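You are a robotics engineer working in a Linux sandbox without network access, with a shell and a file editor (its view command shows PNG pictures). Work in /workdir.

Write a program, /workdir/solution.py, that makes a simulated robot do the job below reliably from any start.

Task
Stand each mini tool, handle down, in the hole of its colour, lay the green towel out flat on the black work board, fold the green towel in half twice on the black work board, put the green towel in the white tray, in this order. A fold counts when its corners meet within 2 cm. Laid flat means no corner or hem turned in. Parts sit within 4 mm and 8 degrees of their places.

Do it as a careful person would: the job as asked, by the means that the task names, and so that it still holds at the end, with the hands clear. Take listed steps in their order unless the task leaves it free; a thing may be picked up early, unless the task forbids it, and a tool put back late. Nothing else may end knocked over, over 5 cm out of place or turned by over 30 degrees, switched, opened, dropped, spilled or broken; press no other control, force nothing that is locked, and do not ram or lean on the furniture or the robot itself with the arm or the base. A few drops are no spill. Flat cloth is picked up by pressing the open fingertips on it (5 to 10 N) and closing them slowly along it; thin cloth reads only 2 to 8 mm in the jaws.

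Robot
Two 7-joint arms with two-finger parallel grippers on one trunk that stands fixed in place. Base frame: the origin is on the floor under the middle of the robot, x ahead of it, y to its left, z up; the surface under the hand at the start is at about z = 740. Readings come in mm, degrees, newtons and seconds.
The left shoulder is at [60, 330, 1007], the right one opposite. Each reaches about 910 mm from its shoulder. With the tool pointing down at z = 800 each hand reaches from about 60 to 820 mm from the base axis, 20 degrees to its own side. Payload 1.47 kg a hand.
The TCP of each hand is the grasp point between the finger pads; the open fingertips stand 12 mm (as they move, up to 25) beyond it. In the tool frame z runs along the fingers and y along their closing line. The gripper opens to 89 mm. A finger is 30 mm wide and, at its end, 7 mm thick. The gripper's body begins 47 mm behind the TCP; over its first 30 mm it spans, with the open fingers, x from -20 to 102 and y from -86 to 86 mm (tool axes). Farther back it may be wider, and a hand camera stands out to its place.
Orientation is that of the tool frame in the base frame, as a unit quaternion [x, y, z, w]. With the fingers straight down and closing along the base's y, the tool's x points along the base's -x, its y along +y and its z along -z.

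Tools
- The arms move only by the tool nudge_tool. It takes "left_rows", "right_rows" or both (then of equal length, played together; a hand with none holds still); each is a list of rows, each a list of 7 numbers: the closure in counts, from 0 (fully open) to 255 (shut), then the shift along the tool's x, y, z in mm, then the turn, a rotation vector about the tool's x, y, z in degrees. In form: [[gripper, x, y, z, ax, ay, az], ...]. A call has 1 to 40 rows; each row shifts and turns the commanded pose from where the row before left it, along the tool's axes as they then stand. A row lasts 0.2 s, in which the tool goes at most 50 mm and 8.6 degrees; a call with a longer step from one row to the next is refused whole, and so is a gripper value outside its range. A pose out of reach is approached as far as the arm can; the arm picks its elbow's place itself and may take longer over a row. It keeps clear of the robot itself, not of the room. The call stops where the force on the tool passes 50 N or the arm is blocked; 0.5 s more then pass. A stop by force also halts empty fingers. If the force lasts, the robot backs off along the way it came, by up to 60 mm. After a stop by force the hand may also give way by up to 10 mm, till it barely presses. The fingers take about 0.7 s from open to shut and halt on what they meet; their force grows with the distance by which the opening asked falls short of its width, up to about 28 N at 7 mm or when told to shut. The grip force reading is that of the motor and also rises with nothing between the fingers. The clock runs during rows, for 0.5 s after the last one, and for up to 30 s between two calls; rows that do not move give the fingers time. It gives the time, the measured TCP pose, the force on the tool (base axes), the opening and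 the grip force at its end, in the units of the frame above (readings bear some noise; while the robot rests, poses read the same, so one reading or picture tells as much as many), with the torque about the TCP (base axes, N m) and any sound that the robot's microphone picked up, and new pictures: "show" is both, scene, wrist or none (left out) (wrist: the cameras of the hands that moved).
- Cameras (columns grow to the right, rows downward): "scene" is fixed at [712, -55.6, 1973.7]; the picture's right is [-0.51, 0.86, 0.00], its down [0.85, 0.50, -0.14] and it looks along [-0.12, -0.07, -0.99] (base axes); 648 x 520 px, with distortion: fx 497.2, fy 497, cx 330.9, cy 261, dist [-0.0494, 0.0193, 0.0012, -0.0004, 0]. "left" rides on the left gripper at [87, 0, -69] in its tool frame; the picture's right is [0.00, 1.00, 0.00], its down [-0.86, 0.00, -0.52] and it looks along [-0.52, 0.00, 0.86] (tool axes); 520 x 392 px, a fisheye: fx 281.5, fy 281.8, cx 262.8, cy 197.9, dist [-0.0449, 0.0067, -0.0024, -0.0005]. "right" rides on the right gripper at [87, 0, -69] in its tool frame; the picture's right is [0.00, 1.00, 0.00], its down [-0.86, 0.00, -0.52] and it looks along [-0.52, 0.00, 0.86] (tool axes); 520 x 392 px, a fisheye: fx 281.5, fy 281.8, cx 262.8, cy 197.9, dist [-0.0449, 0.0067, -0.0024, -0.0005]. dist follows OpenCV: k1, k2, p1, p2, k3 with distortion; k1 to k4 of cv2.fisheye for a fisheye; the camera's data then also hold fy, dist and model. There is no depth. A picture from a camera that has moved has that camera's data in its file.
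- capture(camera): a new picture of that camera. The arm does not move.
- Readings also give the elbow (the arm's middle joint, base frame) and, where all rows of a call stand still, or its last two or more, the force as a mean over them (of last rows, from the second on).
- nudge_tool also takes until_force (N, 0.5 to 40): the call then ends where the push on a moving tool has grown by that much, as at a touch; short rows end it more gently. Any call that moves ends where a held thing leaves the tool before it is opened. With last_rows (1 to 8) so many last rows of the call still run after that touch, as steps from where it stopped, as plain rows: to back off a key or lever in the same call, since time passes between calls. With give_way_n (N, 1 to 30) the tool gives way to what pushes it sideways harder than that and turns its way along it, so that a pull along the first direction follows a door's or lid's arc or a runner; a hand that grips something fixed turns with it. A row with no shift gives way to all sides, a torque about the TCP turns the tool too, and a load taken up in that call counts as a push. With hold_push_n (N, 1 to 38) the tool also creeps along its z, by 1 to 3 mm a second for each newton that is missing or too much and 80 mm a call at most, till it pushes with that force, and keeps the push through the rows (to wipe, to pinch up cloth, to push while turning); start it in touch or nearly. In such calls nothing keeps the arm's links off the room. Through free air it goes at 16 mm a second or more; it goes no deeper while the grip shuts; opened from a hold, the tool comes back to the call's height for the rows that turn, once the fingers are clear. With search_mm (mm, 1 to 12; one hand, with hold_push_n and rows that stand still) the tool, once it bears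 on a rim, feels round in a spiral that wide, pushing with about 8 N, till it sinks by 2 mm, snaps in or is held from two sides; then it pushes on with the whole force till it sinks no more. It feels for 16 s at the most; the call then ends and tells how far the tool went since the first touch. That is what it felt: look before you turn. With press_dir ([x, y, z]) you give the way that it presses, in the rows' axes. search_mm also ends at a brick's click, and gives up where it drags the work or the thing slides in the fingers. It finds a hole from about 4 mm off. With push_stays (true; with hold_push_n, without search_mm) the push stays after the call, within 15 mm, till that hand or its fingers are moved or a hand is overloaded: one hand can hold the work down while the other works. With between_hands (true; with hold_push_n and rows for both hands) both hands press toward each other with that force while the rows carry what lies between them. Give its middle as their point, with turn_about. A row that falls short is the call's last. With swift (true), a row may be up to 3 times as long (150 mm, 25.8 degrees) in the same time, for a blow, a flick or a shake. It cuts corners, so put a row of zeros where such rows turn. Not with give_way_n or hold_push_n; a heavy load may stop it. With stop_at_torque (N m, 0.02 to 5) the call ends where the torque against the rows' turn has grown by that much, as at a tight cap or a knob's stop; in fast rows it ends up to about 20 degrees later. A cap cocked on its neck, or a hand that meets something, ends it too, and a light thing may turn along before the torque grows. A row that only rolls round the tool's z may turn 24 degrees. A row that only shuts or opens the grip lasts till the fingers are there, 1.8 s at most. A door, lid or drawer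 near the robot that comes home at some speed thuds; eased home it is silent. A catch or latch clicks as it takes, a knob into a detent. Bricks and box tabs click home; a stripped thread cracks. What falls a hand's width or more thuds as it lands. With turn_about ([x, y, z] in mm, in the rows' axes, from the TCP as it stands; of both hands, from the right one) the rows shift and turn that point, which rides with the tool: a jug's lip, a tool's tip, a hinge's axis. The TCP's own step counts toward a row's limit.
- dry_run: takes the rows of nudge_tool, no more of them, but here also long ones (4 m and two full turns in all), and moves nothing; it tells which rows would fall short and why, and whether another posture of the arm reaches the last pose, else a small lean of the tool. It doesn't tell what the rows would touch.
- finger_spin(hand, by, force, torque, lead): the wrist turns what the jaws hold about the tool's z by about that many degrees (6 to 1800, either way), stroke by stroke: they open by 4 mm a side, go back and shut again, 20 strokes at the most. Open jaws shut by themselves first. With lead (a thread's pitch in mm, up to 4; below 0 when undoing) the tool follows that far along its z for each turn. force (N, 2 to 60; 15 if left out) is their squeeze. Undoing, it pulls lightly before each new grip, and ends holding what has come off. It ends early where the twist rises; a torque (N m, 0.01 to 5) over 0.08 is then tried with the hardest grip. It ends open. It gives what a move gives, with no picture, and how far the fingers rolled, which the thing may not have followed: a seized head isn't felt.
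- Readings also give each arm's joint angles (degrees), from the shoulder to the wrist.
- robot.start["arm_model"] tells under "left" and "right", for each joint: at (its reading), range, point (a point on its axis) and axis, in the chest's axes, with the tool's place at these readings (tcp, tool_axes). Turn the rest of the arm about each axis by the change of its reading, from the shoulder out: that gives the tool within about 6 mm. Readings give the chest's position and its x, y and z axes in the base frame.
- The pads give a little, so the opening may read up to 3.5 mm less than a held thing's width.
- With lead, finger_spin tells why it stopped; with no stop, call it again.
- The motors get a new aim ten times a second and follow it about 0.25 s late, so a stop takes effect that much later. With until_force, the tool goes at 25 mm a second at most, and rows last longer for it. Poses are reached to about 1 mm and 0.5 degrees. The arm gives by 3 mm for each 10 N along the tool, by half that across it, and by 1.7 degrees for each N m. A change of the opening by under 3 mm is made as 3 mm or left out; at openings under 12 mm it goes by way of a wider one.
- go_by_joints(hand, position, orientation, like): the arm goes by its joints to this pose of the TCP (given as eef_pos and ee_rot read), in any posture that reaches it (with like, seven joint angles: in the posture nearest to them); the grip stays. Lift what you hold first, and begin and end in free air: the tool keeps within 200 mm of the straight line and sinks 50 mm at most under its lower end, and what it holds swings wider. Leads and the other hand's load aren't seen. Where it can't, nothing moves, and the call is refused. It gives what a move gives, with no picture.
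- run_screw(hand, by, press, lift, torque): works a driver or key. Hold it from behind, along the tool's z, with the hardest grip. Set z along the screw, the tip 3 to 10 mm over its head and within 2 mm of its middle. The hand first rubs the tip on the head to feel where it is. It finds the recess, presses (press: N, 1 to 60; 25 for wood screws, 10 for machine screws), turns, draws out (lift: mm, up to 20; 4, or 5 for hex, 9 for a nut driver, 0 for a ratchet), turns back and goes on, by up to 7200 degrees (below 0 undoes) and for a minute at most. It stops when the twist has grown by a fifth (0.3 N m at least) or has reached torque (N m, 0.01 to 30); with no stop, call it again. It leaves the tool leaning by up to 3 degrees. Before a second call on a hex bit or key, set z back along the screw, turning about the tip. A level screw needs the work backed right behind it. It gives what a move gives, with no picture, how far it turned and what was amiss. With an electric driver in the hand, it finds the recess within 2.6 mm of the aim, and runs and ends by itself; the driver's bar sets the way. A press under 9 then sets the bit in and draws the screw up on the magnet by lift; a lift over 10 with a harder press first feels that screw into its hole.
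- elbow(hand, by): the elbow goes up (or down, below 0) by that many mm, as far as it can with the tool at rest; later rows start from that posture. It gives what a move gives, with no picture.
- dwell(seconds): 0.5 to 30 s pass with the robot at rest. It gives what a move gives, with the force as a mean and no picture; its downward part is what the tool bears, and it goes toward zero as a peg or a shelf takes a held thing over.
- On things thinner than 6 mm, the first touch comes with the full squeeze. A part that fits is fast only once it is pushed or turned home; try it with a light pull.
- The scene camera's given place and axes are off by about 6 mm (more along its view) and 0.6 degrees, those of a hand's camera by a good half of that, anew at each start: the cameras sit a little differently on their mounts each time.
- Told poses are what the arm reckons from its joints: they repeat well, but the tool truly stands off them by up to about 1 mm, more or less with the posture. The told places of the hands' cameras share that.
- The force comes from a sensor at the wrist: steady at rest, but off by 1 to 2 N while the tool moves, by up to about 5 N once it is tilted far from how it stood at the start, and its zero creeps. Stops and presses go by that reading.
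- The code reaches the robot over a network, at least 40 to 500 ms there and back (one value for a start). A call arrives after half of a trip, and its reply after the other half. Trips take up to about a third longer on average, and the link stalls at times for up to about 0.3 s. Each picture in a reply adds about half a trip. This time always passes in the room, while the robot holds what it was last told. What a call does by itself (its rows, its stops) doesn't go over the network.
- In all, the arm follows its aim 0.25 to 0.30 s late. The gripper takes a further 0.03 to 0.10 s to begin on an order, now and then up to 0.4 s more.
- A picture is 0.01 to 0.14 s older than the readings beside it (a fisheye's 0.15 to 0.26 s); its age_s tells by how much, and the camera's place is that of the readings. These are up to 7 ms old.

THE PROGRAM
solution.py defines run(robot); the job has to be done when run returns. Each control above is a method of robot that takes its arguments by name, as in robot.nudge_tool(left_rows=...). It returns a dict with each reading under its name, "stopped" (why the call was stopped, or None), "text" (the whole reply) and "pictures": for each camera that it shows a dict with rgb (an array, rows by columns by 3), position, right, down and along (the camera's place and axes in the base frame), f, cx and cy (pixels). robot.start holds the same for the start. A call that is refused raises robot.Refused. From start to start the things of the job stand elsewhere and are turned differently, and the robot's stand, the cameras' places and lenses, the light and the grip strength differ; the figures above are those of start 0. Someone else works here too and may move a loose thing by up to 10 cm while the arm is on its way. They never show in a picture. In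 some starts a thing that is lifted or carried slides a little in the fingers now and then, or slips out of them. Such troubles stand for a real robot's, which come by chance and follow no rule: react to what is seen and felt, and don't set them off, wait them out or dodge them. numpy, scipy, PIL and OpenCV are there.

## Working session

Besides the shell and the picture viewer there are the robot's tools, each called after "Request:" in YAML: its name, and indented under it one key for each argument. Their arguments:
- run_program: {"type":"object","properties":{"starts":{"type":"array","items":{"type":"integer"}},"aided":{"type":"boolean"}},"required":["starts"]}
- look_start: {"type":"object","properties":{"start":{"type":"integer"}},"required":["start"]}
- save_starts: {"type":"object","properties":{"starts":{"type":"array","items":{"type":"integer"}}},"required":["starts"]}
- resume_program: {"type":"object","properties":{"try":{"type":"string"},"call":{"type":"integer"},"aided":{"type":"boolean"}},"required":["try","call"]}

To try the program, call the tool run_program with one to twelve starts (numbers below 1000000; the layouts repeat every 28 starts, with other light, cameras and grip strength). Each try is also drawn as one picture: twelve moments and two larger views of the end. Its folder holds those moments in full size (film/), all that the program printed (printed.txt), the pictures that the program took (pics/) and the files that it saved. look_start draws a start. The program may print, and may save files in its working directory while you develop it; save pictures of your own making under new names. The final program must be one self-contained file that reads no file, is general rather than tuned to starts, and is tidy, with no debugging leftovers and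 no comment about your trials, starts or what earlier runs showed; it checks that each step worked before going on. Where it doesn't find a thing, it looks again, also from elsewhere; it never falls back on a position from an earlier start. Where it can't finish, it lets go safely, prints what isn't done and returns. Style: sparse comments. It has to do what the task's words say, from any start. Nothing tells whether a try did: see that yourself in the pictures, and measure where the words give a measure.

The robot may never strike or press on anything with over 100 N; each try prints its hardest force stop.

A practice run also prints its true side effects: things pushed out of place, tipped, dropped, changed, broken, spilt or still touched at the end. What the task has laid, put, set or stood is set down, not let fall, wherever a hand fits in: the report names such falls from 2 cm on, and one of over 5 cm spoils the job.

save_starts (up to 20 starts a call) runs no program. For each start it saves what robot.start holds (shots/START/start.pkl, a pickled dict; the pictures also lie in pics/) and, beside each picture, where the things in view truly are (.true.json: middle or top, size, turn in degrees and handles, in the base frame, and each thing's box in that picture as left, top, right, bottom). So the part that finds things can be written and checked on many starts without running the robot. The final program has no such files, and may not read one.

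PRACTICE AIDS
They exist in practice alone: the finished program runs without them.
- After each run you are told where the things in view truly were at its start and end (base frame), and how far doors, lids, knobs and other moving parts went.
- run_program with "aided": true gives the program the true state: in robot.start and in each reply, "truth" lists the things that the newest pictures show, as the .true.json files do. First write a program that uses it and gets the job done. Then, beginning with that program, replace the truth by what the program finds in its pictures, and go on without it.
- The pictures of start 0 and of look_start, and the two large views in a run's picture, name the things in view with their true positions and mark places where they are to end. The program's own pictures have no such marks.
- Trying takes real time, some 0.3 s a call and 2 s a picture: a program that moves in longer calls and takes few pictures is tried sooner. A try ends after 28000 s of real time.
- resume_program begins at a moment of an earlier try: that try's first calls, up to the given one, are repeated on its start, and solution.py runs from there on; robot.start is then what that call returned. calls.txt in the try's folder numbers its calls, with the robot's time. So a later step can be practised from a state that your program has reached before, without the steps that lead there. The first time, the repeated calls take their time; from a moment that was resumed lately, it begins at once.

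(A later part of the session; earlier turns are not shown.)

Request:
run_program:
  starts: [344,345,346,347,348,349,350,351,352,353,354,355]

```text
start 344: the program ran to its end; ended at 561 s after 208 calls; force stops 0; side effects: none; picture: runs/054_start344/film.png
truly, at the start (base frame, mm): mini trowel middle [485.0, 230.0, 756.0], turned 179.0 degrees; mini dibber middle [529.0, 234.0, 756.0], turned 179.0 degrees; mini rake middle [573.0, 232.0, 758.0], turned 179.0 degrees; mini brush middle [617.0, 236.0, 756.0], turned 178.0 degrees; mini spade middle [661.0, 234.0, 756.0], turned 179.0 degrees; mini lifter middle [705.0, 233.0, 756.0], turned 179.0 degrees; mini tamper middle [749.0, 238.0, 756.0], turned 179.0 degrees; mini pick middle [793.0, 232.0, 756.0], turned 180.0 degrees; green towel middle [680.0, -112.0, 750.0], its own corners [[480.0, 63.0, 750.0], [452.0, -236.0, 752.0], [872.0, -279.0, 750.0], [899.0, 20.0, 750.0]], 100% lying open; black work board top [725.0, -135.0, 749.0], turned -90.0 degrees; tray top [625.0, -460.0, 753.0], turned -90.0 degrees; white tray middle [625.0, -460.0, 764.0], turned -90.0 degrees
truly, at the end (base frame, mm): mini trowel middle [625.0, 112.0, 827.0], turned -81.0 degrees; mini dibber middle [529.0, 79.0, 823.0], turned -80.0 degrees; mini rake middle [689.0, 113.0, 825.0], turned -81.0 degrees; mini brush middle [754.0, 112.0, 821.0], turned -80.0 degrees; mini spade middle [562.0, 111.0, 823.0], turned -81.0 degrees; mini lifter middle [721.0, 80.0, 824.0], turned -82.0 degrees; mini tamper middle [593.0, 80.0, 819.0], turned -80.0 degrees; mini pick middle [658.0, 79.0, 825.0], turned -88.0 degrees; green towel middle [621.0, -457.0, 757.0], its own corners [[514.0, -388.0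, 755.0], [517.0, -392.0, 757.0], [519.0, -402.0, 759.0], [522.0, -393.0, 754.0]], 27% lying open; black work board top [725.0, -135.0, 749.0], turned -90.0 degrees; tray top [625.0, -460.0, 753.0], turned -90.0 degrees; white tray middle [625.0, -460.0, 764.0], turned -90.0 degrees; tube end middle [377.0, -719.0, 755.0], turned 37.0 degrees; tube end middle [333.0, -719.0, 755.0], turned 48.0 degrees; tube end middle [289.0, -719.0, 755.0], turned 37.0 degrees
Done: find the tool block
Done: stand the tools in their holes
Done: lay the towel out on the board
Done: fold the towel twice
Done: put the towel in the tray

start 345: the program ran to its end; ended at 574 s after 207 calls; force stops 0; side effects: none; picture: runs/054_start345/film.png
truly, at the start (base frame, mm): mini trowel middle [485.0, 230.0, 756.0], turned 179.0 degrees; mini dibber middle [529.0, 234.0, 756.0], turned 179.0 degrees; mini rake middle [573.0, 232.0, 758.0], turned 179.0 degrees; mini brush middle [617.0, 236.0, 756.0], turned 178.0 degrees; mini spade middle [661.0, 234.0, 756.0], turned 179.0 degrees; mini lifter middle [705.0, 233.0, 756.0], turned 179.0 degrees; mini tamper middle [749.0, 238.0, 756.0], turned 179.0 degrees; mini pick middle [793.0, 232.0, 756.0], turned 180.0 degrees; green towel middle [671.0, -121.0, 750.0], its own corners [[418.0, -43.0, 743.0], [513.0, -328.0, 752.0], [915.0, -195.0, 750.0], [816.0, 88.0, 750.0]], 100% lying open; black work board top [725.0, -135.0, 749.0], turned -90.0 degrees; tray top [625.0, -460.0, 753.0], turned -90.0 degrees; tool block middle [640.0, 95.0, 770.0], turned 1.0 degrees; black work board middle [725.0, -135.0, 744.0], turned -90.0 degrees; white tray middle [625.0, -460.0, 764.0], turned -90.0 degrees
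truly, at the end (base frame, mm): mini trowel middle [624.0, 112.0, 827.0], turned -84.0 degrees; mini dibber middle [528.0, 80.0, 823.0], turned -80.0 degrees; mini rake middle [687.0, 114.0, 825.0], turned -80.0 degrees; mini brush middle [751.0, 113.0, 821.0], turned -81.0 degrees; mini spade middle [560.0, 111.0, 823.0], turned -81.0 degrees; mini lifter middle [720.0, 81.0, 824.0], turned -84.0 degrees; mini tamper middle [591.0, 81.0, 819.0], turned -80.0 degrees; mini pick middle [656.0, 81.0, 825.0], turned -89.0 degrees; green towel middle [619.0, -457.0, 757.0], its own corners [[508.0, -393.0, 754.0], [515.0, -390.0, 759.0], [517.0, -403.0, 759.0], [519.0, -395.0, 754.0]], 27% lying open; black work board top [725.0, -135.0, 749.0], turned -90.0 degrees; tray top [625.0, -460.0, 753.0], turned -90.0 degrees; white tray middle [625.0, -460.0, 764.0], turned -90.0 degrees; tube end middle [377.0, -719.0, 755.0], turned 37.0 degrees; tube end middle [333.0, -719.0, 755.0], turned 48.0 degrees; tube end middle [289.0, -719.0, 755.0], turned 37.0 degrees; tool block middle [639.0, 96.0, 769.0], turned 0.0 degrees
Done: find the tool block
Done: stand the tools in their holes
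Done: lay the towel out on the board
Done: fold the towel twice
Done: put the towel in the tray

start 346: the program ran to its end; ended at 584 s after 207 calls; force stops 0; side effects: none; picture: runs/054_start346/film.png
truly, at the start (base frame, mm): mini trowel middle [485.0, 230.0, 756.0], turned 179.0 degrees; mini dibber middle [529.0, 234.0, 756.0], turned 179.0 degrees; mini rake middle [573.0, 232.0, 758.0], turned 179.0 degrees; mini brush middle [617.0, 236.0, 756.0], turned 178.0 degrees; mini spade middle [661.0, 234.0, 756.0], turned 179.0 degrees; mini lifter middle [705.0, 233.0, 756.0], turned 179.0 degrees; mini tamper middle [749.0, 238.0, 756.0], turned 179.0 degrees; mini pick middle [793.0, 232.0, 756.0], turned 180.0 degrees; green towel middle [663.0, -121.0, 750.0], its own corners [[440.0, 25.0, 750.0], [454.0, -275.0, 752.0], [876.0, -260.0, 750.0], [863.0, 40.0, 750.0]], 100% lying open; black work board top [725.0, -135.0, 749.0], turned -90.0 degrees; tray top [625.0, -460.0, 753.0], turned -90.0 degrees; white tray middle [625.0, -460.0, 764.0], turned -90.0 degrees; black work board middle [725.0, -135.0, 744.0], turned -90.0 degrees
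truly, at the end (base frame, mm): mini trowel middle [622.0, 121.0, 827.0], turned -76.0 degrees; mini dibber middle [528.0, 84.0, 823.0], turned -76.0 degrees; mini rake middle [687.0, 128.0, 825.0], turned -74.0 degrees; mini brush middle [751.0, 130.0, 821.0], turned -76.0 degrees; mini spade middle [558.0, 118.0, 823.0], turned -75.0 degrees; mini lifter middle [721.0, 96.0, 824.0], turned -75.0 degrees; mini tamper middle [593.0, 88.0, 819.0], turned -75.0 degrees; mini pick middle [657.0, 93.0, 825.0], turned -80.0 degrees; green towel middle [621.0, -461.0, 757.0], its own corners [[516.0, -391.0, 756.0], [520.0, -389.0, 757.0], [521.0, -403.0, 759.0], [521.0, -396.0, 754.0]], 27% lying open; black work board top [725.0, -135.0, 749.0], turned -90.0 degrees; tray top [625.0, -460.0, 753.0], turned -90.0 degrees; white tray middle [625.0, -460.0, 764.0], turned -90.0 degrees; tube end middle [377.0, -719.0, 755.0], turned 37.0 degrees; tube end middle [333.0, -719.0, 755.0], turned 48.0 degrees; tool block middle [639.0, 107.0, 769.0], turned 3.0 degrees; tube end middle [289.0, -719.0, 755.0], turned 37.0 degrees
truly, parts that move: light switch rocker turns from -7 (shut) to 7 (open) degrees: 7 at the start, 7 to 7 on the way, 7 at the end
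Done: find the tool block
Trying again: a tool didn't go into its hole
Done: stand the tools in their holes
Done: lay the towel out on the board
Done: fold the towel twice
Done: put the towel in the tray

start 347: the program ran to its end; ended at 491 s after 179 calls; force stops 0; side effects: none; picture: runs/054_start347/film.png
truly, at the start (base frame, mm): mini trowel middle [485.0, 230.0, 756.0], turned 179.0 degrees; mini dibber middle [529.0, 234.0, 756.0], turned 179.0 degrees; mini rake middle [573.0, 232.0, 758.0], turned 179.0 degrees; mini brush middle [617.0, 236.0, 756.0], turned 178.0 degrees; mini spade middle [661.0, 234.0, 756.0], turned 179.0 degrees; mini lifter middle [705.0, 233.0, 756.0], turned 179.0 degrees; mini tamper middle [749.0, 238.0, 756.0], turned 179.0 degrees; mini pick middle [793.0, 232.0, 756.0], turned 180.0 degrees; green towel middle [680.0, -180.0, 750.0], its own corners [[477.0, -7.0, 750.0], [453.0, -306.0, 752.0], [874.0, -345.0, 750.0], [898.0, -46.0, 750.0]], 100% lying open; black work board top [725.0, -135.0, 749.0], turned -90.0 degrees; tray top [625.0, -460.0, 753.0], turned -90.0 degrees; black work board middle [725.0, -135.0, 744.0], turned -90.0 degrees
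truly, at the end (base frame, mm): mini trowel middle [623.0, 111.0, 827.0], turned -80.0 degrees; mini dibber middle [527.0, 78.0, 823.0], turned -80.0 degrees; mini rake middle [687.0, 112.0, 825.0], turned -80.0 degrees; mini brush middle [752.0, 110.0, 821.0], turned -80.0 degrees; mini spade middle [560.0, 110.0, 823.0], turned -80.0 degrees; mini lifter middle [721.0, 79.0, 824.0], turned -80.0 degrees; mini tamper middle [592.0, 77.0, 819.0], turned -82.0 degrees; mini pick middle [656.0, 79.0, 825.0], turned -84.0 degrees; green towel middle [622.0, -458.0, 756.0], its own corners [[515.0, -391.0, 755.0], [520.0, -391.0, 757.0], [521.0, -402.0, 759.0], [522.0, -395.0, 754.0]], 27% lying open; black work board top [725.0, -135.0, 749.0], turned -90.0 degrees; tray top [625.0, -460.0, 753.0], turned -90.0 degrees; white tray middle [625.0, -460.0, 764.0], turned -90.0 degrees; tube end middle [377.0, -719.0, 755.0], turned 37.0 degrees; tube end middle [333.0, -719.0, 755.0], turned 48.0 degrees; tube end middle [289.0, -719.0, 755.0], turned 37.0 degrees
truly, parts that move: light switch rocker turns from -7 (shut) to 7 (open) degrees: 7 at the start, 7 to 7 on the way, 7 at the end
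Done: find the tool block
Done: stand the tools in their holes
Done: lay the towel out on the board
Done: fold the towel twice
Done: put the towel in the tray

start 348: the program ran to its end; ended at 571 s after 175 calls; force stops 0; side effects: none; picture: runs/054_start348/film.png
truly, at the start (base frame, mm): mini trowel middle [485.0, 130.0, 756.0], turned 179.0 degrees; mini dibber middle [529.0, 134.0, 756.0], turned 179.0 degrees; mini rake middle [573.0, 132.0, 758.0], turned 179.0 degrees; mini brush middle [617.0, 136.0, 756.0], turned 178.0 degrees; mini spade middle [661.0, 133.0, 756.0], turned 179.0 degrees; mini lifter middle [705.0, 133.0, 756.0], turned 179.0 degrees; mini tamper middle [749.0, 137.0, 756.0], turned 179.0 degrees; mini pick middle [793.0, 132.0, 756.0], turned 180.0 degrees; green towel middle [725.0, -255.0, 750.0], its own corners [[531.0, -73.0, 750.0], [492.0, -370.0, 752.0], [911.0, -430.0, 750.0], [949.0, -132.0, 750.0]], 100% lying open; black work board top [725.0, -235.0, 749.0], turned -90.0 degrees; tray top [625.0, -560.0, 753.0], turned -90.0 degrees; white tray middle [625.0, -560.0, 764.0], turned -90.0 degrees; black work board middle [725.0, -235.0, 744.0], turned -90.0 degrees
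truly, at the end (base frame, mm): mini trowel middle [625.0, 10.0, 827.0], turned -80.0 degrees; mini dibber middle [529.0, -22.0, 823.0], turned -81.0 degrees; mini rake middle [689.0, 11.0, 825.0], turned -80.0 degrees; mini brush middle [753.0, 10.0, 821.0], turned -80.0 degrees; mini spade middle [561.0, 10.0, 823.0], turned -81.0 degrees; mini lifter middle [721.0, -22.0, 824.0], turned -82.0 degrees; mini tamper middle [593.0, -22.0, 819.0], turned -81.0 degrees; mini pick middle [657.0, -22.0, 825.0], turned -92.0 degrees; green towel middle [630.0, -555.0, 757.0], its own corners [[513.0, -502.0, 754.0], [519.0, -500.0, 757.0], [525.0, -511.0, 759.0], [527.0, -505.0, 754.0]], 27% lying open; black work board top [725.0, -235.0, 749.0], turned -90.0 degrees; tray top [625.0, -560.0, 753.0], turned -90.0 degrees; white tray middle [625.0, -560.0, 764.0], turned -90.0 degrees
truly, parts that move: light switch rocker turns from -7 (shut) to 7 (open) degrees: 7 at the start, 7 to 7 on the way, 7 at the end
Done: find the tool block
Done: stand the tools in their holes
Done: lay the towel out on the board
Done: fold the towel twice
Done: put the towel in the tray

start 349: the program ran to its end; ended at 500 s after 178 calls; force stops 0; side effects: none; picture: runs/054_start349/film.png
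truly, at the start (base frame, mm): mini trowel middle [485.0, 230.0, 756.0], turned 179.0 degrees; mini dibber middle [529.0, 234.0, 756.0], turned 179.0 degrees; mini rake middle [573.0, 232.0, 758.0], turned 179.0 degrees; mini brush middle [617.0, 236.0, 756.0], turned 178.0 degrees; mini spade middle [661.0, 234.0, 756.0], turned 179.0 degrees; mini lifter middle [705.0, 233.0, 756.0], turned 179.0 degrees; mini tamper middle [749.0, 238.0, 756.0], turned 179.0 degrees; mini pick middle [793.0, 232.0, 756.0], turned 180.0 degrees; green towel middle [654.0, -160.0, 750.0], its own corners [[422.0, -30.0, 744.0], [456.0, -328.0, 752.0], [876.0, -284.0, 750.0], [842.0, 14.0, 750.0]], 100% lying open; black work board top [725.0, -135.0, 749.0], turned -90.0 degrees; tray top [625.0, -460.0, 753.0], turned -90.0 degrees
truly, at the end (base frame, mm): mini trowel middle [621.0, 116.0, 827.0], turned -83.0 degrees; mini dibber middle [524.0, 86.0, 823.0], turned -81.0 degrees; mini rake middle [685.0, 116.0, 825.0], turned -82.0 degrees; mini brush middle [749.0, 113.0, 821.0], turned -82.0 degrees; mini spade middle [557.0, 119.0, 823.0], turned -79.0 degrees; mini lifter middle [716.0, 82.0, 824.0], turned -82.0 degrees; mini tamper middle [587.0, 85.0, 819.0], turned -81.0 degrees; mini pick middle [651.0, 84.0, 825.0], turned -84.0 degrees; green towel middle [617.0, -455.0, 757.0], its own corners [[506.0, -390.0, 754.0], [512.0, -387.0, 758.0], [518.0, -401.0, 760.0], [520.0, -391.0, 754.0]], 28% lying open; black work board top [725.0, -135.0, 749.0], turned -90.0 degrees; tray top [625.0, -460.0, 753.0], turned -90.0 degrees; white tray middle [625.0, -460.0, 764.0], turned -90.0 degrees; tube end middle [377.0, -719.0, 755.0], turned 37.0 degrees; tube end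 middle [333.0, -719.0, 755.0], turned 48.0 degrees; tool block middle [636.0, 100.0, 769.0], turned -1.0 degrees; tube end middle [289.0, -719.0, 755.0], turned 37.0 degrees
truly, parts that move: light switch rocker turns from -7 (shut) to 7 (open) degrees: 7 at the start, 7 to 7 on the way, 7 at the end
Done: find the tool block
Done: stand the tools in their holes
Done: lay the towel out on the board
Done: fold the towel twice
Done: put the towel in the tray

start 350: the program ran to its end; ended at 594 s after 219 calls; force stops 0; side effects: none; picture: runs/054_start350/film.png
truly, at the start (base frame, mm): mini trowel middle [485.0, 130.0, 756.0], turned 179.0 degrees; mini dibber middle [529.0, 134.0, 756.0], turned 179.0 degrees; mini rake middle [573.0, 132.0, 758.0], turned 179.0 degrees; mini brush middle [617.0, 136.0, 756.0], turned 178.0 degrees; mini spade middle [661.0, 134.0, 756.0], turned 179.0 degrees; mini lifter middle [705.0, 133.0, 756.0], turned 179.0 degrees; mini tamper middle [749.0, 138.0, 756.0], turned 179.0 degrees; mini pick middle [793.0, 132.0, 756.0], turned 180.0 degrees; green towel middle [643.0, -218.0, 750.0], its own corners [[398.0, -120.0, 741.0], [470.0, -411.0, 752.0], [880.0, -309.0, 750.0], [804.0, -22.0, 750.0]], 100% lying open; black work board top [725.0, -235.0, 749.0], turned -90.0 degrees; tray top [625.0, -560.0, 753.0], turned -90.0 degrees; tool block middle [638.0, -10.0, 770.0], turned -2.0 degrees; black work board middle [725.0, -235.0, 744.0], turned -90.0 degrees
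truly, at the end (base frame, mm): mini trowel middle [623.0, 6.0, 827.0], turned -82.0 degrees; mini dibber middle [525.0, -22.0, 823.0], turned -80.0 degrees; mini rake middle [687.0, 5.0, 825.0], turned -82.0 degrees; mini brush middle [750.0, 1.0, 821.0], turned -81.0 degrees; mini spade middle [558.0, 8.0, 823.0], turned -80.0 degrees; mini lifter middle [716.0, -29.0, 824.0], turned -82.0 degrees; mini tamper middle [590.0, -25.0, 819.0], turned -85.0 degrees; mini pick middle [652.0, -27.0, 825.0], turned -88.0 degrees; green towel middle [628.0, -557.0, 757.0], its own corners [[513.0, -501.0, 754.0], [514.0, -507.0, 756.0], [519.0, -518.0, 759.0], [529.0, -502.0, 754.0]], 27% lying open; black work board top [725.0, -235.0, 749.0], turned -90.0 degrees; tray top [625.0, -560.0, 753.0], turned -90.0 degrees; white tray middle [625.0, -560.0, 764.0], turned -90.0 degrees
truly, parts that move: light switch rocker turns from -7 (shut) to 7 (open) degrees: 7 at the start, 7 to 7 on the way, 7 at the end
Done: find the tool block
Done: stand the tools in their holes
Done: lay the towel out on the board
Done: fold the towel twice
Done: put the towel in the tray

start 351: the program ran to its end; ended at 501 s after 175 calls; force stops 0; side effects: none; picture: runs/054_start351/film.png
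truly, at the start (base frame, mm): mini trowel middle [485.0, 180.0, 756.0], turned 179.0 degrees; mini dibber middle [529.0, 184.0, 756.0], turned 179.0 degrees; mini rake middle [573.0, 182.0, 758.0], turned 179.0 degrees; mini brush middle [617.0, 186.0, 756.0], turned 178.0 degrees; mini spade middle [661.0, 183.0, 756.0], turned 179.0 degrees; mini lifter middle [705.0, 183.0, 756.0], turned 179.0 degrees; mini tamper middle [749.0, 187.0, 756.0], turned 179.0 degrees; mini pick middle [793.0, 182.0, 756.0], turned 180.0 degrees; green towel middle [706.0, -193.0, 750.0], its own corners [[494.0, -31.0, 750.0], [486.0, -331.0, 752.0], [908.0, -348.0, 750.0], [917.0, -48.0, 750.0]], 100% lying open; black work board top [725.0, -185.0, 749.0], turned -90.0 degrees; tray top [625.0, -510.0, 753.0], turned -90.0 degrees
truly, at the end (base frame, mm): mini trowel middle [623.0, 58.0, 827.0], turned -80.0 degrees; mini dibber middle [527.0, 27.0, 823.0], turned -79.0 degrees; mini rake middle [687.0, 60.0, 825.0], turned -79.0 degrees; mini brush middle [751.0, 59.0, 821.0], turned -79.0 degrees; mini spade middle [559.0, 59.0, 823.0], turned -79.0 degrees; mini lifter middle [719.0, 27.0, 824.0], turned -77.0 degrees; mini tamper middle [591.0, 28.0, 819.0], turned -78.0 degrees; mini pick middle [655.0, 26.0, 825.0], turned -91.0 degrees; green towel middle [620.0, -508.0, 757.0], its own corners [[512.0, -440.0, 755.0], [516.0, -440.0, 757.0], [518.0, -454.0, 759.0], [522.0, -443.0, 754.0]], 27% lying open; black work board top [725.0, -185.0, 749.0], turned -90.0 degrees; tray top [625.0, -510.0, 753.0], turned -90.0 degrees; white tray middle [625.0, -510.0, 764.0], turned -90.0 degrees
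truly, parts that move: light switch rocker turns from -7 (shut) to 7 (open) degrees: 7 at the start, 7 to 7 on the way, 7 at the end
Done: find the tool block
Done: stand the tools in their holes
Done: lay the towel out on the board
Done: fold the towel twice
Done: put the towel in the tray

start 352: the program ran to its end; ended at 248 s after 85 calls; force stops 0; side effects: none; picture: runs/054_start352/film.png
truly, at the start (base frame, mm): mini trowel middle [485.0, 130.0, 756.0], turned 179.0 degrees; mini dibber middle [529.0, 134.0, 756.0], turned 179.0 degrees; mini rake middle [573.0, 132.0, 758.0], turned 179.0 degrees; mini brush middle [617.0, 136.0, 756.0], turned 178.0 degrees; mini spade middle [661.0, 133.0, 756.0], turned 179.0 degrees; mini lifter middle [705.0, 133.0, 756.0], turned 179.0 degrees; mini tamper middle [749.0, 137.0, 756.0], turned 179.0 degrees; mini pick middle [793.0, 132.0, 756.0], turned 180.0 degrees; green towel middle [664.0, -220.0, 750.0], its own corners [[437.0, -80.0, 750.0], [459.0, -380.0, 752.0], [881.0, -354.0, 750.0], [859.0, -54.0, 750.0]], 100% lying open; black work board top [725.0, -235.0, 749.0], turned -90.0 degrees; tray top [625.0, -560.0, 753.0], turned -90.0 degrees; black work board middle [725.0, -235.0, 744.0], turned -90.0 degrees; tool block middle [640.0, -7.0, 769.0], turned 0.0 degrees; white tray middle [625.0, -560.0, 764.0], turned -90.0 degrees
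truly, at the end (base frame, mm): mini trowel middle [624.0, 11.0, 827.0], turned -80.0 degrees; mini dibber middle [527.0, -20.0, 823.0], turned -80.0 degrees; mini rake middle [688.0, 12.0, 825.0], turned -80.0 degrees; mini brush middle [752.0, 10.0, 821.0], turned -81.0 degrees; mini spade middle [560.0, 10.0, 823.0], turned -79.0 degrees; mini lifter middle [719.0, -22.0, 824.0], turned -80.0 degrees; mini tamper middle [831.0, 114.0, 757.0], turned -165.0 degrees; mini pick middle [655.0, -22.0, 825.0], turned -90.0 degrees; green towel middle [664.0, -220.0, 750.0], its own corners [[437.0, -80.0, 750.0], [459.0, -380.0, 752.0], [881.0, -354.0, 750.0], [859.0, -54.0, 750.0]], 100% lying open; black work board top [725.0, -235.0, 749.0], turned -90.0 degrees; tray top [625.0, -560.0, 753.0], turned -90.0 degrees; white tray middle [625.0, -560.0, 764.0], turned -90.0 degrees
truly, parts that move: light switch rocker turns from -7 (shut) to 7 (open) degrees: 7 at the start, 7 to 7 on the way, 7 at the end
Done: find the tool block
Trying again: the grasp missed
Left for later: a tool is out of reach
Trying again: a tool is out of reach
Left for later: a tool is out of reach
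Trying again: a tool is out of reach
Left for later: a tool is out of reach
Stopped because not all tools stand in their holes. Not done: stand the tools in their holes; lay the towel out on the board; fold the towel twice; put the towel in the tray

start 353: the program ran to its end; ended at 576 s after 191 calls; force stops 0; side effects: none; picture: runs/054_start353/film.png
truly, at the start (base frame, mm): mini trowel middle [485.0, 230.0, 756.0], turned 179.0 degrees; mini dibber middle [529.0, 234.0, 756.0], turned 179.0 degrees; mini rake middle [573.0, 232.0, 758.0], turned 179.0 degrees; mini brush middle [617.0, 236.0, 756.0], turned 178.0 degrees; mini spade middle [661.0, 233.0, 756.0], turned 179.0 degrees; mini lifter middle [705.0, 233.0, 756.0], turned 179.0 degrees; mini tamper middle [749.0, 237.0, 756.0], turned 179.0 degrees; mini pick middle [793.0, 232.0, 756.0], turned 180.0 degrees; green towel middle [630.0, -114.0, 749.0], its own corners [[417.0, 43.0, 741.0], [414.0, -256.0, 744.0], [835.0, -265.0, 750.0], [838.0, 36.0, 750.0]], 100% lying open; black work board top [725.0, -135.0, 749.0], turned -90.0 degrees; tray top [625.0, -460.0, 753.0], turned -90.0 degrees
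truly, at the end (base frame, mm): mini trowel middle [625.0, 109.0, 827.0], turned -81.0 degrees; mini dibber middle [527.0, 77.0, 823.0], turned -80.0 degrees; mini rake middle [689.0, 110.0, 825.0], turned -80.0 degrees; mini brush middle [753.0, 110.0, 821.0], turned -80.0 degrees; mini spade middle [560.0, 110.0, 823.0], turned -80.0 degrees; mini lifter middle [720.0, 76.0, 824.0], turned -80.0 degrees; mini tamper middle [593.0, 77.0, 819.0], turned -170.0 degrees; mini pick middle [655.0, 77.0, 825.0], turned -87.0 degrees; green towel middle [619.0, -453.0, 757.0], its own corners [[508.0, -389.0, 754.0], [512.0, -389.0, 757.0], [515.0, -402.0, 759.0], [519.0, -391.0, 754.0]], 27% lying open; black work board top [725.0, -135.0, 749.0], turned -90.0 degrees; tray top [625.0, -460.0, 753.0], turned -90.0 degrees; white tray middle [625.0, -460.0, 764.0], turned -90.0 degrees; tube end middle [377.0, -719.0, 755.0], turned 37.0 degrees; tube end middle [333.0, -719.0, 755.0], turned 48.0 degrees; tube end middle [289.0, -719.0, 755.0], turned 37.0 degrees
truly, parts that move: light switch rocker turns from -7 (shut) to 7 (open) degrees: 7 at the start, 7 to 7 on the way, 7 at the end
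Done: find the tool block
Trying again: the grasp missed
Done: stand the tools in their holes
Done: lay the towel out on the board
Done: fold the towel twice
Done: put the towel in the tray

start 354: the program ran to its end; ended at 533 s after 190 calls; force stops 0; side effects: none; picture: runs/054_start354/film.png
truly, at the start (base frame, mm): mini trowel middle [485.0, 230.0, 756.0], turned 179.0 degrees; mini dibber middle [529.0, 234.0, 756.0], turned 179.0 degrees; mini rake middle [573.0, 232.0, 758.0], turned 179.0 degrees; mini brush middle [617.0, 236.0, 756.0], turned 178.0 degrees; mini spade middle [661.0, 234.0, 756.0], turned 179.0 degrees; mini lifter middle [705.0, 233.0, 756.0], turned 179.0 degrees; mini tamper middle [749.0, 238.0, 756.0], turned 179.0 degrees; mini pick middle [793.0, 232.0, 756.0], turned 180.0 degrees; green towel middle [703.0, -131.0, 750.0], its own corners [[490.0, 29.0, 750.0], [484.0, -271.0, 752.0], [906.0, -284.0, 750.0], [913.0, 16.0, 750.0]], 100% lying open; black work board top [725.0, -135.0, 749.0], turned -90.0 degrees; tray top [625.0, -460.0, 753.0], turned -90.0 degrees
truly, at the end (base frame, mm): mini trowel middle [624.0, 110.0, 827.0], turned -80.0 degrees; mini dibber middle [528.0, 77.0, 823.0], turned -80.0 degrees; mini rake middle [687.0, 111.0, 825.0], turned -79.0 degrees; mini brush middle [751.0, 110.0, 821.0], turned -77.0 degrees; mini spade middle [559.0, 109.0, 823.0], turned -78.0 degrees; mini lifter middle [720.0, 78.0, 824.0], turned -78.0 degrees; mini tamper middle [591.0, 77.0, 819.0], turned -48.0 degrees; mini pick middle [655.0, 77.0, 825.0], turned -89.0 degrees; green towel middle [622.0, -458.0, 757.0], its own corners [[510.0, -391.0, 755.0], [517.0, -394.0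, 757.0], [520.0, -404.0, 759.0], [520.0, -394.0, 754.0]], 27% lying open; black work board top [725.0, -135.0, 749.0], turned -90.0 degrees; tray top [625.0, -460.0, 753.0], turned -90.0 degrees; white tray middle [625.0, -460.0, 764.0], turned -90.0 degrees; tube end middle [377.0, -719.0, 755.0], turned 37.0 degrees; tube end middle [333.0, -719.0, 755.0], turned 48.0 degrees; tube end middle [289.0, -719.0, 755.0], turned 37.0 degrees
truly, parts that move: light switch rocker turns from -7 (shut) to 7 (open) degrees: 7 at the start, 7 to 7 on the way, 7 at the end
Done: find the tool block
Trying again: the grasp missed
Done: stand the tools in their holes
Done: lay the towel out on the board
Done: fold the towel twice
Done: put the towel in the tray

start 355: the program ran to its end; ended at 514 s after 184 calls; force stops 0; side effects: none; picture: runs/054_start355/film.png
truly, at the start (base frame, mm): mini trowel middle [485.0, 180.0, 756.0], turned 179.0 degrees; mini dibber middle [529.0, 184.0, 756.0], turned 179.0 degrees; mini rake middle [573.0, 182.0, 758.0], turned 179.0 degrees; mini brush middle [617.0, 186.0, 756.0], turned 178.0 degrees; mini spade middle [661.0, 184.0, 756.0], turned 179.0 degrees; mini lifter middle [705.0, 183.0, 756.0], turned 179.0 degrees; mini tamper middle [749.0, 188.0, 756.0], turned 179.0 degrees; mini pick middle [793.0, 182.0, 756.0], turned 180.0 degrees; green towel middle [642.0, -215.0, 750.0], its own corners [[429.0, -55.0, 747.0], [424.0, -355.0, 746.0], [846.0, -367.0, 750.0], [851.0, -67.0, 750.0]], 100% lying open; black work board top [725.0, -185.0, 749.0], turned -90.0 degrees; tray top [625.0, -510.0, 753.0], turned -90.0 degrees; white tray middle [625.0, -510.0, 764.0], turned -90.0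 degrees; black work board middle [725.0, -185.0, 744.0], turned -90.0 degrees
truly, at the end (base frame, mm): mini trowel middle [623.0, 60.0, 827.0], turned -79.0 degrees; mini dibber middle [528.0, 28.0, 823.0], turned -80.0 degrees; mini rake middle [688.0, 62.0, 825.0], turned -80.0 degrees; mini brush middle [753.0, 61.0, 821.0], turned -80.0 degrees; mini spade middle [561.0, 60.0, 823.0], turned -81.0 degrees; mini lifter middle [721.0, 29.0, 824.0], turned -80.0 degrees; mini tamper middle [593.0, 28.0, 819.0], turned -81.0 degrees; mini pick middle [656.0, 29.0, 825.0], turned -91.0 degrees; green towel middle [619.0, -508.0, 757.0], its own corners [[511.0, -441.0, 755.0], [514.0, -440.0, 758.0], [517.0, -454.0, 759.0], [521.0, -444.0, 754.0]], 26% lying open; black work board top [725.0, -185.0, 749.0], turned -90.0 degrees; tray top [625.0, -510.0, 753.0], turned -90.0 degrees; white tray middle [625.0, -510.0, 764.0], turned -90.0 degrees
Done: find the tool block
Done: stand the tools in their holes
Done: lay the towel out on the board
Done: fold the towel twice
Done: put the towel in the tray
```

```bash
cd /workdir; cmp solution.py final_v2.py && echo same; wc -l src/*.py; cat src/tools.py
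```

```text
same
     8 src/b2.py
   320 src/core.py
   314 src/core_v2.py
    47 src/dbg.py
    22 src/dbg_tools.py
    25 src/dbg_towel.py
     7 src/final.py
    33 src/main.py
    14 src/mkx.py
   171 src/see_tools.py
   157 src/see_tools_v2.py
    95 src/see_towel.py
    82 src/see_towel_v2.py
   288 src/tools.py
   202 src/tools_v2.py
   513 src/towel.py
   244 src/towel_old.py
   306 src/towel_v2.py
   349 src/towel_v3.py
   369 src/towel_v4.py
   428 src/towel_v5.py
   507 src/towel_v6.py
   116 src/x1.py
    25 src/x10.py
    31 src/x11.py
    28 src/x12.py
    13 src/x13.py
    14 src/x14.py
    14 src/x15.py
    13 src/x16.py
    16 src/x17.py
    11 src/x18.py
    17 src/x19.py
    15 src/x2.py
    57 src/x20.py
     7 src/x21.py
    10 src/x22.py
    24 src/x23.py
   127 src/x3.py
    59 src/x4.py
    20 src/x5.py
    13 src/x6.py
    26 src/x7.py
    19 src/x8.py
    24 src/x9.py
   105 src/xc.py
    38 src/xg.py
    11 src/xr.py
    13 src/xt.py
  5367 total


GRIP_AT = 62  # from the handle's end
TOOL_OPENING = 30


def park(bot, h):
    side = 1 if h == "left" else -1
    p, R = bot.pose(h)
    if p[2] < 940:
        bot.go({h: [(at_height(p, 950), R)]})
    bot.fly(h, (np.array([400.0, 380 * side, 1020]), frame(-Y * side)), width=FULL_OPEN)


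class Tools:
    """Stands the tools in the block with the left hand."""

    def __init__(self, bot):
        self.bot, self.block, self.colours = bot, None, None
        self.lying, self.homes, self.standing, self.regripped = {}, {}, set(), set()

    def view(self, target, height, side=-Y, hand="left"):
        return self.bot.fly(hand, self.bot.viewpoint(hand, target, height, side), width=FULL_OPEN)

    def survey(self):
        """Finds the block and its colours, and sets both hand cameras right by its rings."""
        bot = self.bot
        bot.mount_error.update(dict.fromkeys(HANDS, np.zeros(6)))
        for x, y in ((600, 100), (600, 280), (600, -100), (480, 100), (720, 100)):
            block = find_block(self.view(np.array([x, y, BOARD]), 380), [x, y], 330)
            if block:
                break
        else:
            raise Trouble("the tool block is not in sight")
        views, centre = [], block.centre
        cam = self.view(centre + Y * 45, 270)
        block = find_block(cam, centre, 260)
        if not block:
            raise Trouble("the holes are not in sight")
        self.colours = np.array([ring_colour(cam, hole) for hole in block.holes])
        overview = cam

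        def add(hand, cam):
            seen = find_block(cam, block.centre, 260, self.colours)
            if seen and norm(seen.centre - block.centre) > 18:
                raise Trouble("the block has been moved")
            if seen:
                views.append((hand, cam, seen))

        add("left", cam)
        add("left", self.view(block.centre, 230, X))
        add("left", bot.fly("left", (block.centre + [-30, 150, 130], frame(Z, [0.2, -1, -0.25]))))
        park(bot, "left")
        for side in (Y, X):
            add("right", self.view(block.centre - Y * 40, 260, side, "right"))
        park(bot, "right")
        bot.mount_error.update(calibrate(views)[0])
        self.block = calibrate(views)[1]
        overview = overview.corrected(bot.mount_error["left"])
        self.lying = {k: self.locate(overview, k, self.block.centre + Y * 100, 280) for k in range(8)}

    def locate(self, cam, k, around, half):
        for slack in (0.04, 0.07):
            found = find_handle(cam, self.colours, k, around, half, slack)
            if found and self.block.clearance(found[0]) > 10:
                return found
        return None

    def track_block(self, cam):
        """Follows the block if it has been moved; False if the picture doesn't show it."""
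        seen = find_block(cam, self.block.centre, 260, self.colours)
        if seen and max(norm(ring - self.block.holes[k]) for k, (ring, _) in seen.rings.items()) > 3:
            self.block = seen
        return seen is not None

    def lift_block(self):
        bot = self.bot
        for _ in range(3):
            block = self.block
            p, R = at_height(block.centre, BOARD + 31), frame(-block.R[:, 0] * np.sign(block.R[0, 0]))
            bot.fly("left", (at_height(p - X * 60, CRUISE), R), width=FULL_OPEN, look=False)
            bot.move({"left": [(p + Z * 110, R)]}, look=True)
            if self.track_block(bot.pictures["left"]) and norm(self.block.centre - block.centre) < 4:
                break
        bot.move({"left": [(p + Z * 30, R)]}, step=30)
        bot.shift({"left": -Z * 30}, 6, until_force=8)
        if bot.pose("left")[0][2] < p[2] + 5:
            bot.shift({"left": 0 * Z}, 4, width=60, rest=2)
        if abs(bot.width("left") - 2 * BLOCK_HALF[1]) > 5:
            self.lower_block()
            raise Trouble("the block can't be gripped")
        bot.shift({"left": Z * 10}, 4)

    def lower_block(self):
        bot = self.bot
        bot.shift({"left": Z * (BOARD + 28 - bot.pose("left")[0][2])}, 10, until_force=9)
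        bot.shift({"left": Z}, 3, width=FULL_OPEN, rest=2)
        bot.shift({"left": Z * 60}, 4)
        park(bot, "left")

    def search(self, k):
        for dx, dy, side in ((0, 110, -Y), (-120, 200, -Y), (0, -90, -Y), (130, 150, X), (-180, 0, X), (0, 0, Y)):
            target = at_height(self.block.centre + [dx, dy, 0], BOARD)
            cam = self.view(target, 340, side)
            self.track_block(cam)
            found = self.locate(cam, k, target, 340)
            if found:
                return found
        raise Trouble("a tool is not in sight")

    def grasp_pose(self, middle, axis):
        """Fingertips down beside the handle, leaning about it as little as the reach allows."""
        spot = middle + axis * (GRIP_AT - HANDLE_LENGTH / 2)
        outward = np.sign(np.cross(axis, -Z) @ (spot - self.bot.arms["left"].shoulder))
        for lean in range(0, 26, 2):
            R = turn(axis, lean * outward) @ frame(axis, axis * -0.05 - Z)
            lowest = (TOOL_OPENING / 2 + 5) * math.sin(math.radians(lean)) + 0.8
            p = spot - R[:, 2] * (finger_reach(TOOL_OPENING) + (HANDLE_RADIUS - lowest) / R[2, 2])
            if self.bot.posture("left", (p + Z * 80, R)) is not None:
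                return p, R
        raise Trouble("a tool is out of reach")

    def hover(self, pose):
        """Brings the hand over a lying tool, clear of those that stand, and looks."""
        bot, (p, R) = self.bot, pose
        goal = (p + Z * 80 - flat(R[:, 0]) * 22, R)
        trace, miss = bot.arms["left"].follow(bot.joints("left"), [goal])
        beside = [self.side() @ (point - self.block.centre) > 62 for point in
                  (goal[0], goal[0] + R @ CAMERA, bot.pose("left")[0])]
        if miss > 1 or abs(trace[-1] - bot.posture("left", goal)).max() > 50 or not all(beside):
            here, S = bot.pose("left")
            if here[2] < 940:
                bot.go({"left": [(at_height(here, 950), S)]})
            high = at_height(goal[0], CRUISE)
            while bot.posture("left", (high, R)) is None and high[0] > 300:
                high = high - X * 25
            bot.fly("left", (high, R))
            bot.move({"left": [(at_height(goal[0], 900), R)]})
        bot.move({"left": [goal]}, width={"left": TOOL_OPENING}, look=True)
        return bot.pictures["left"]

    def side(self):
        """Across the block, toward the left arm's side."""
        across = self.block.R[:, 1]
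        return across * np.sign(across @ (self.bot.arms["left"].shoulder - self.block.centre + Y * 600))

    def pick(self, k):
        """Grips tool `k`; returns its handle's end and its axis in the hand's frame."""
        bot = self.bot
        for _ in range(4):
            expected = self.lying[k] or self.search(k)
            cam = self.hover(self.grasp_pose(*expected))
            self.lying[k] = found = self.locate(cam, k, expected[0], 150)
            if found and norm(found[0] - expected[0]) < 15 and abs(found[1] @ expected[1]) > 0.96:
                break
        else:
            raise Trouble("a tool can't be made out")
        middle, axis = found[0], found[1] * np.sign(found[1] @ expected[1])
        p, R = self.grasp_pose(middle, axis)
        bot.move({"left": [(p + Z * 50, R), (p + Z * 28, R)]}, step=30)
        steps = (5, 5, 5, 4, 3, 2, *[1.2] * 16, -0.7)
        rows = [bot.row(TOOL_OPENING, R.T @ -Z * step) for step in steps] + [bot.row(14), bot.row(0), bot.row(0)]
        bot.play({"left": rows}, "wrist", until_force=2.5, last_rows=4)
        bot.asked["left"] = 0
        q, S = bot.pose("left")
        middle = middle + Z * (q[2] - p[2]) * (q[2] < p[2] - 5)
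        askew = k not in self.regripped and not handle_in_place(bot.pictures["left"], middle, axis)
        if askew:
            self.regripped.add(k)
        if askew or not 12 < bot.width("left") < 17 or q[2] > p[2] + 6:
            self.let_go()
            raise Trouble("the grasp missed")
        self.homes.setdefault(k, (q, S))
        self.lying[k] = None
        grip = Z * (middle[2] - q[2]) / S[2, 2]
        along = unit(S.T @ axis * [1, 0, 1])
        return grip - along * ((q + S @ grip - middle) @ axis + HANDLE_LENGTH / 2), along

    def let_go(self):
        self.bot.shift({"left": Z}, 2, width=TOOL_OPENING, rest=2)
        self.bot.shift({"left": Z * 70}, 3)

    def upright(self, k, end, along, height, back=0):
        """The pose that holds the tool upright, its end `height` over its hole."""
        toward = turn(Z, 10) @ -self.side()
        R = frame(Z, toward) @ np.array([along, Y, np.cross(along, Y)])
        return self.block.holes[k] + Z * height + self.side() * back - R @ end, R

    @staticmethod
    def way_up(pose, sight):
        p, R = pose
        return [(p + Z * 25, R), (at_height(p, sight[0][2]), blend(pose, sight, 2)[0][1]), sight]

    def insert(self, k, end, along):
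        """Lowers the held tool to the bottom of its hole; False if it isn't there."""
        bot = self.bot

        def depth():
            p, R = bot.pose("left")
            return BLOCK_TOP - (p + R @ end)[2]

        def push(force):
            way = HOLE_DEPTH + 10 - depth()
            return bot.shift({"left": -Z * way}, math.ceil(way / 2.5), until_force=force)["stopped"]

        bot.move({"left": [self.upright(k, end, along, 35, 10), self.upright(k, end, along, 14)]}, step=30)
        for force in (4, 8):
            touched = push(force)
            self.mark('push %.1f' % depth())
            if depth() > HOLE_DEPTH - 12:
                return bool(touched)
        bot.play({"left": [bot.row(0)] * 3}, hold_push_n=6, search_mm=8,
                 press_dir=[float(c) for c in bot.pose("left")[1].T @ -Z])
        self.mark('search %.1f' % depth())
        return depth() > HOLE_DEPTH / 2

    def stand(self, k):
        bot = self.bot
        end, along = self.pick(k)
        sight = self.upright(k, end, along, 40, 110)
        try:
            p, R = bot.pose("left")
            if R[:, 0] @ self.side() > -0.7 or self.side() @ (p - self.block.centre) < 90:
                bot.move({"left": [(p + Z * 25, R), (at_height(p, 950), R)]}, step=35)
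                bot.fly("left", (at_height(sight[0], CRUISE), frame(-self.side())), look=False)
            bot.move({"left": self.way_up(bot.pose("left"), sight)}, step=35, look=True)
            for _ in range(3):
                self.track_block(bot.pictures["left"])
                if self.insert(k, end, along):
                    break
                bot.move({"left": [self.upright(k, end, along, 40), self.upright(k, end, along, 40, 110)]}, step=30, look=True)
            else:
                raise Trouble("a tool didn't go into its hole")
        except Trouble:
            self.put_back(k, sight)
            raise
        bot.shift({"left": Z}, 2, width=26, rest=2)
        q, S = bot.pose("left")
        away = -flat(S[:, 2])
        bot.move({"left": [(q + away * 45 + Z * 3, S), (q + away * 105 + Z * 45, S)]}, step=28, look=True)
        self.track_block(bot.pictures["left"])
        if not self.stands(bot.pictures["left"], k):
            raise Trouble("a tool isn't in its hole")
        self.standing.add(k)

    def put_back(self, k, sight):
        """Lays a tool that is still held down where it was first taken up."""
        bot = self.bot
        p, R = bot.pose("left")
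        if bot.width("left") > 10:
            bot.go({"left": [(at_height(p, sight[0][2]), R), *self.way_up(self.homes[k], sight)[::-1]]}, step=30)
            bot.shift({"left": -Z * 27}, 14, until_force=3)
        self.let_go()

    def stands(self, cam, k):
        points = self.block.holes[k] + Z * np.arange(12.0, 44, 2)[:, None, None] + np.arange(-2.0, 3)[:, None] * cam.R[:, 0]
        colour = np.median(cam.sample(points).reshape(-1, 3), axis=0)
        gaps = [float(tint_gap(colour, c, 0.7)) for c in self.colours]
        return gaps[k] < min(0.08, min(gaps) + 0.02)

    def mark(self, tag):
        pass

    def run(self):
        """Fills the row of holes that is farther from the hand first; a tool that fails waits for the rest of its row."""
        for row in (-1, 1):
            tools = [k for k in range(8) if row * self.side() @ self.block.R @ HOLES[k] > 0]
            for _ in range(3):
                for k in sorted(set(tools) - self.standing, key=lambda k: -self.block.holes[k][0]):
                    try:
                        attempt(lambda: self.stand(k), 2)
                    except Trouble as trouble:
                        print("Left for later:", trouble)
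        park(self.bot, "left")
        if len(self.standing) < 8:
            raise Trouble("not all tools stand in their holes")


def attempt(step, times, recover=None):
    for left in reversed(range(times)):
        try:
            return step()
        except Trouble as trouble:
            if not left:
                raise
            print("Trying again:", trouble)
            if recover:
                recover()
```

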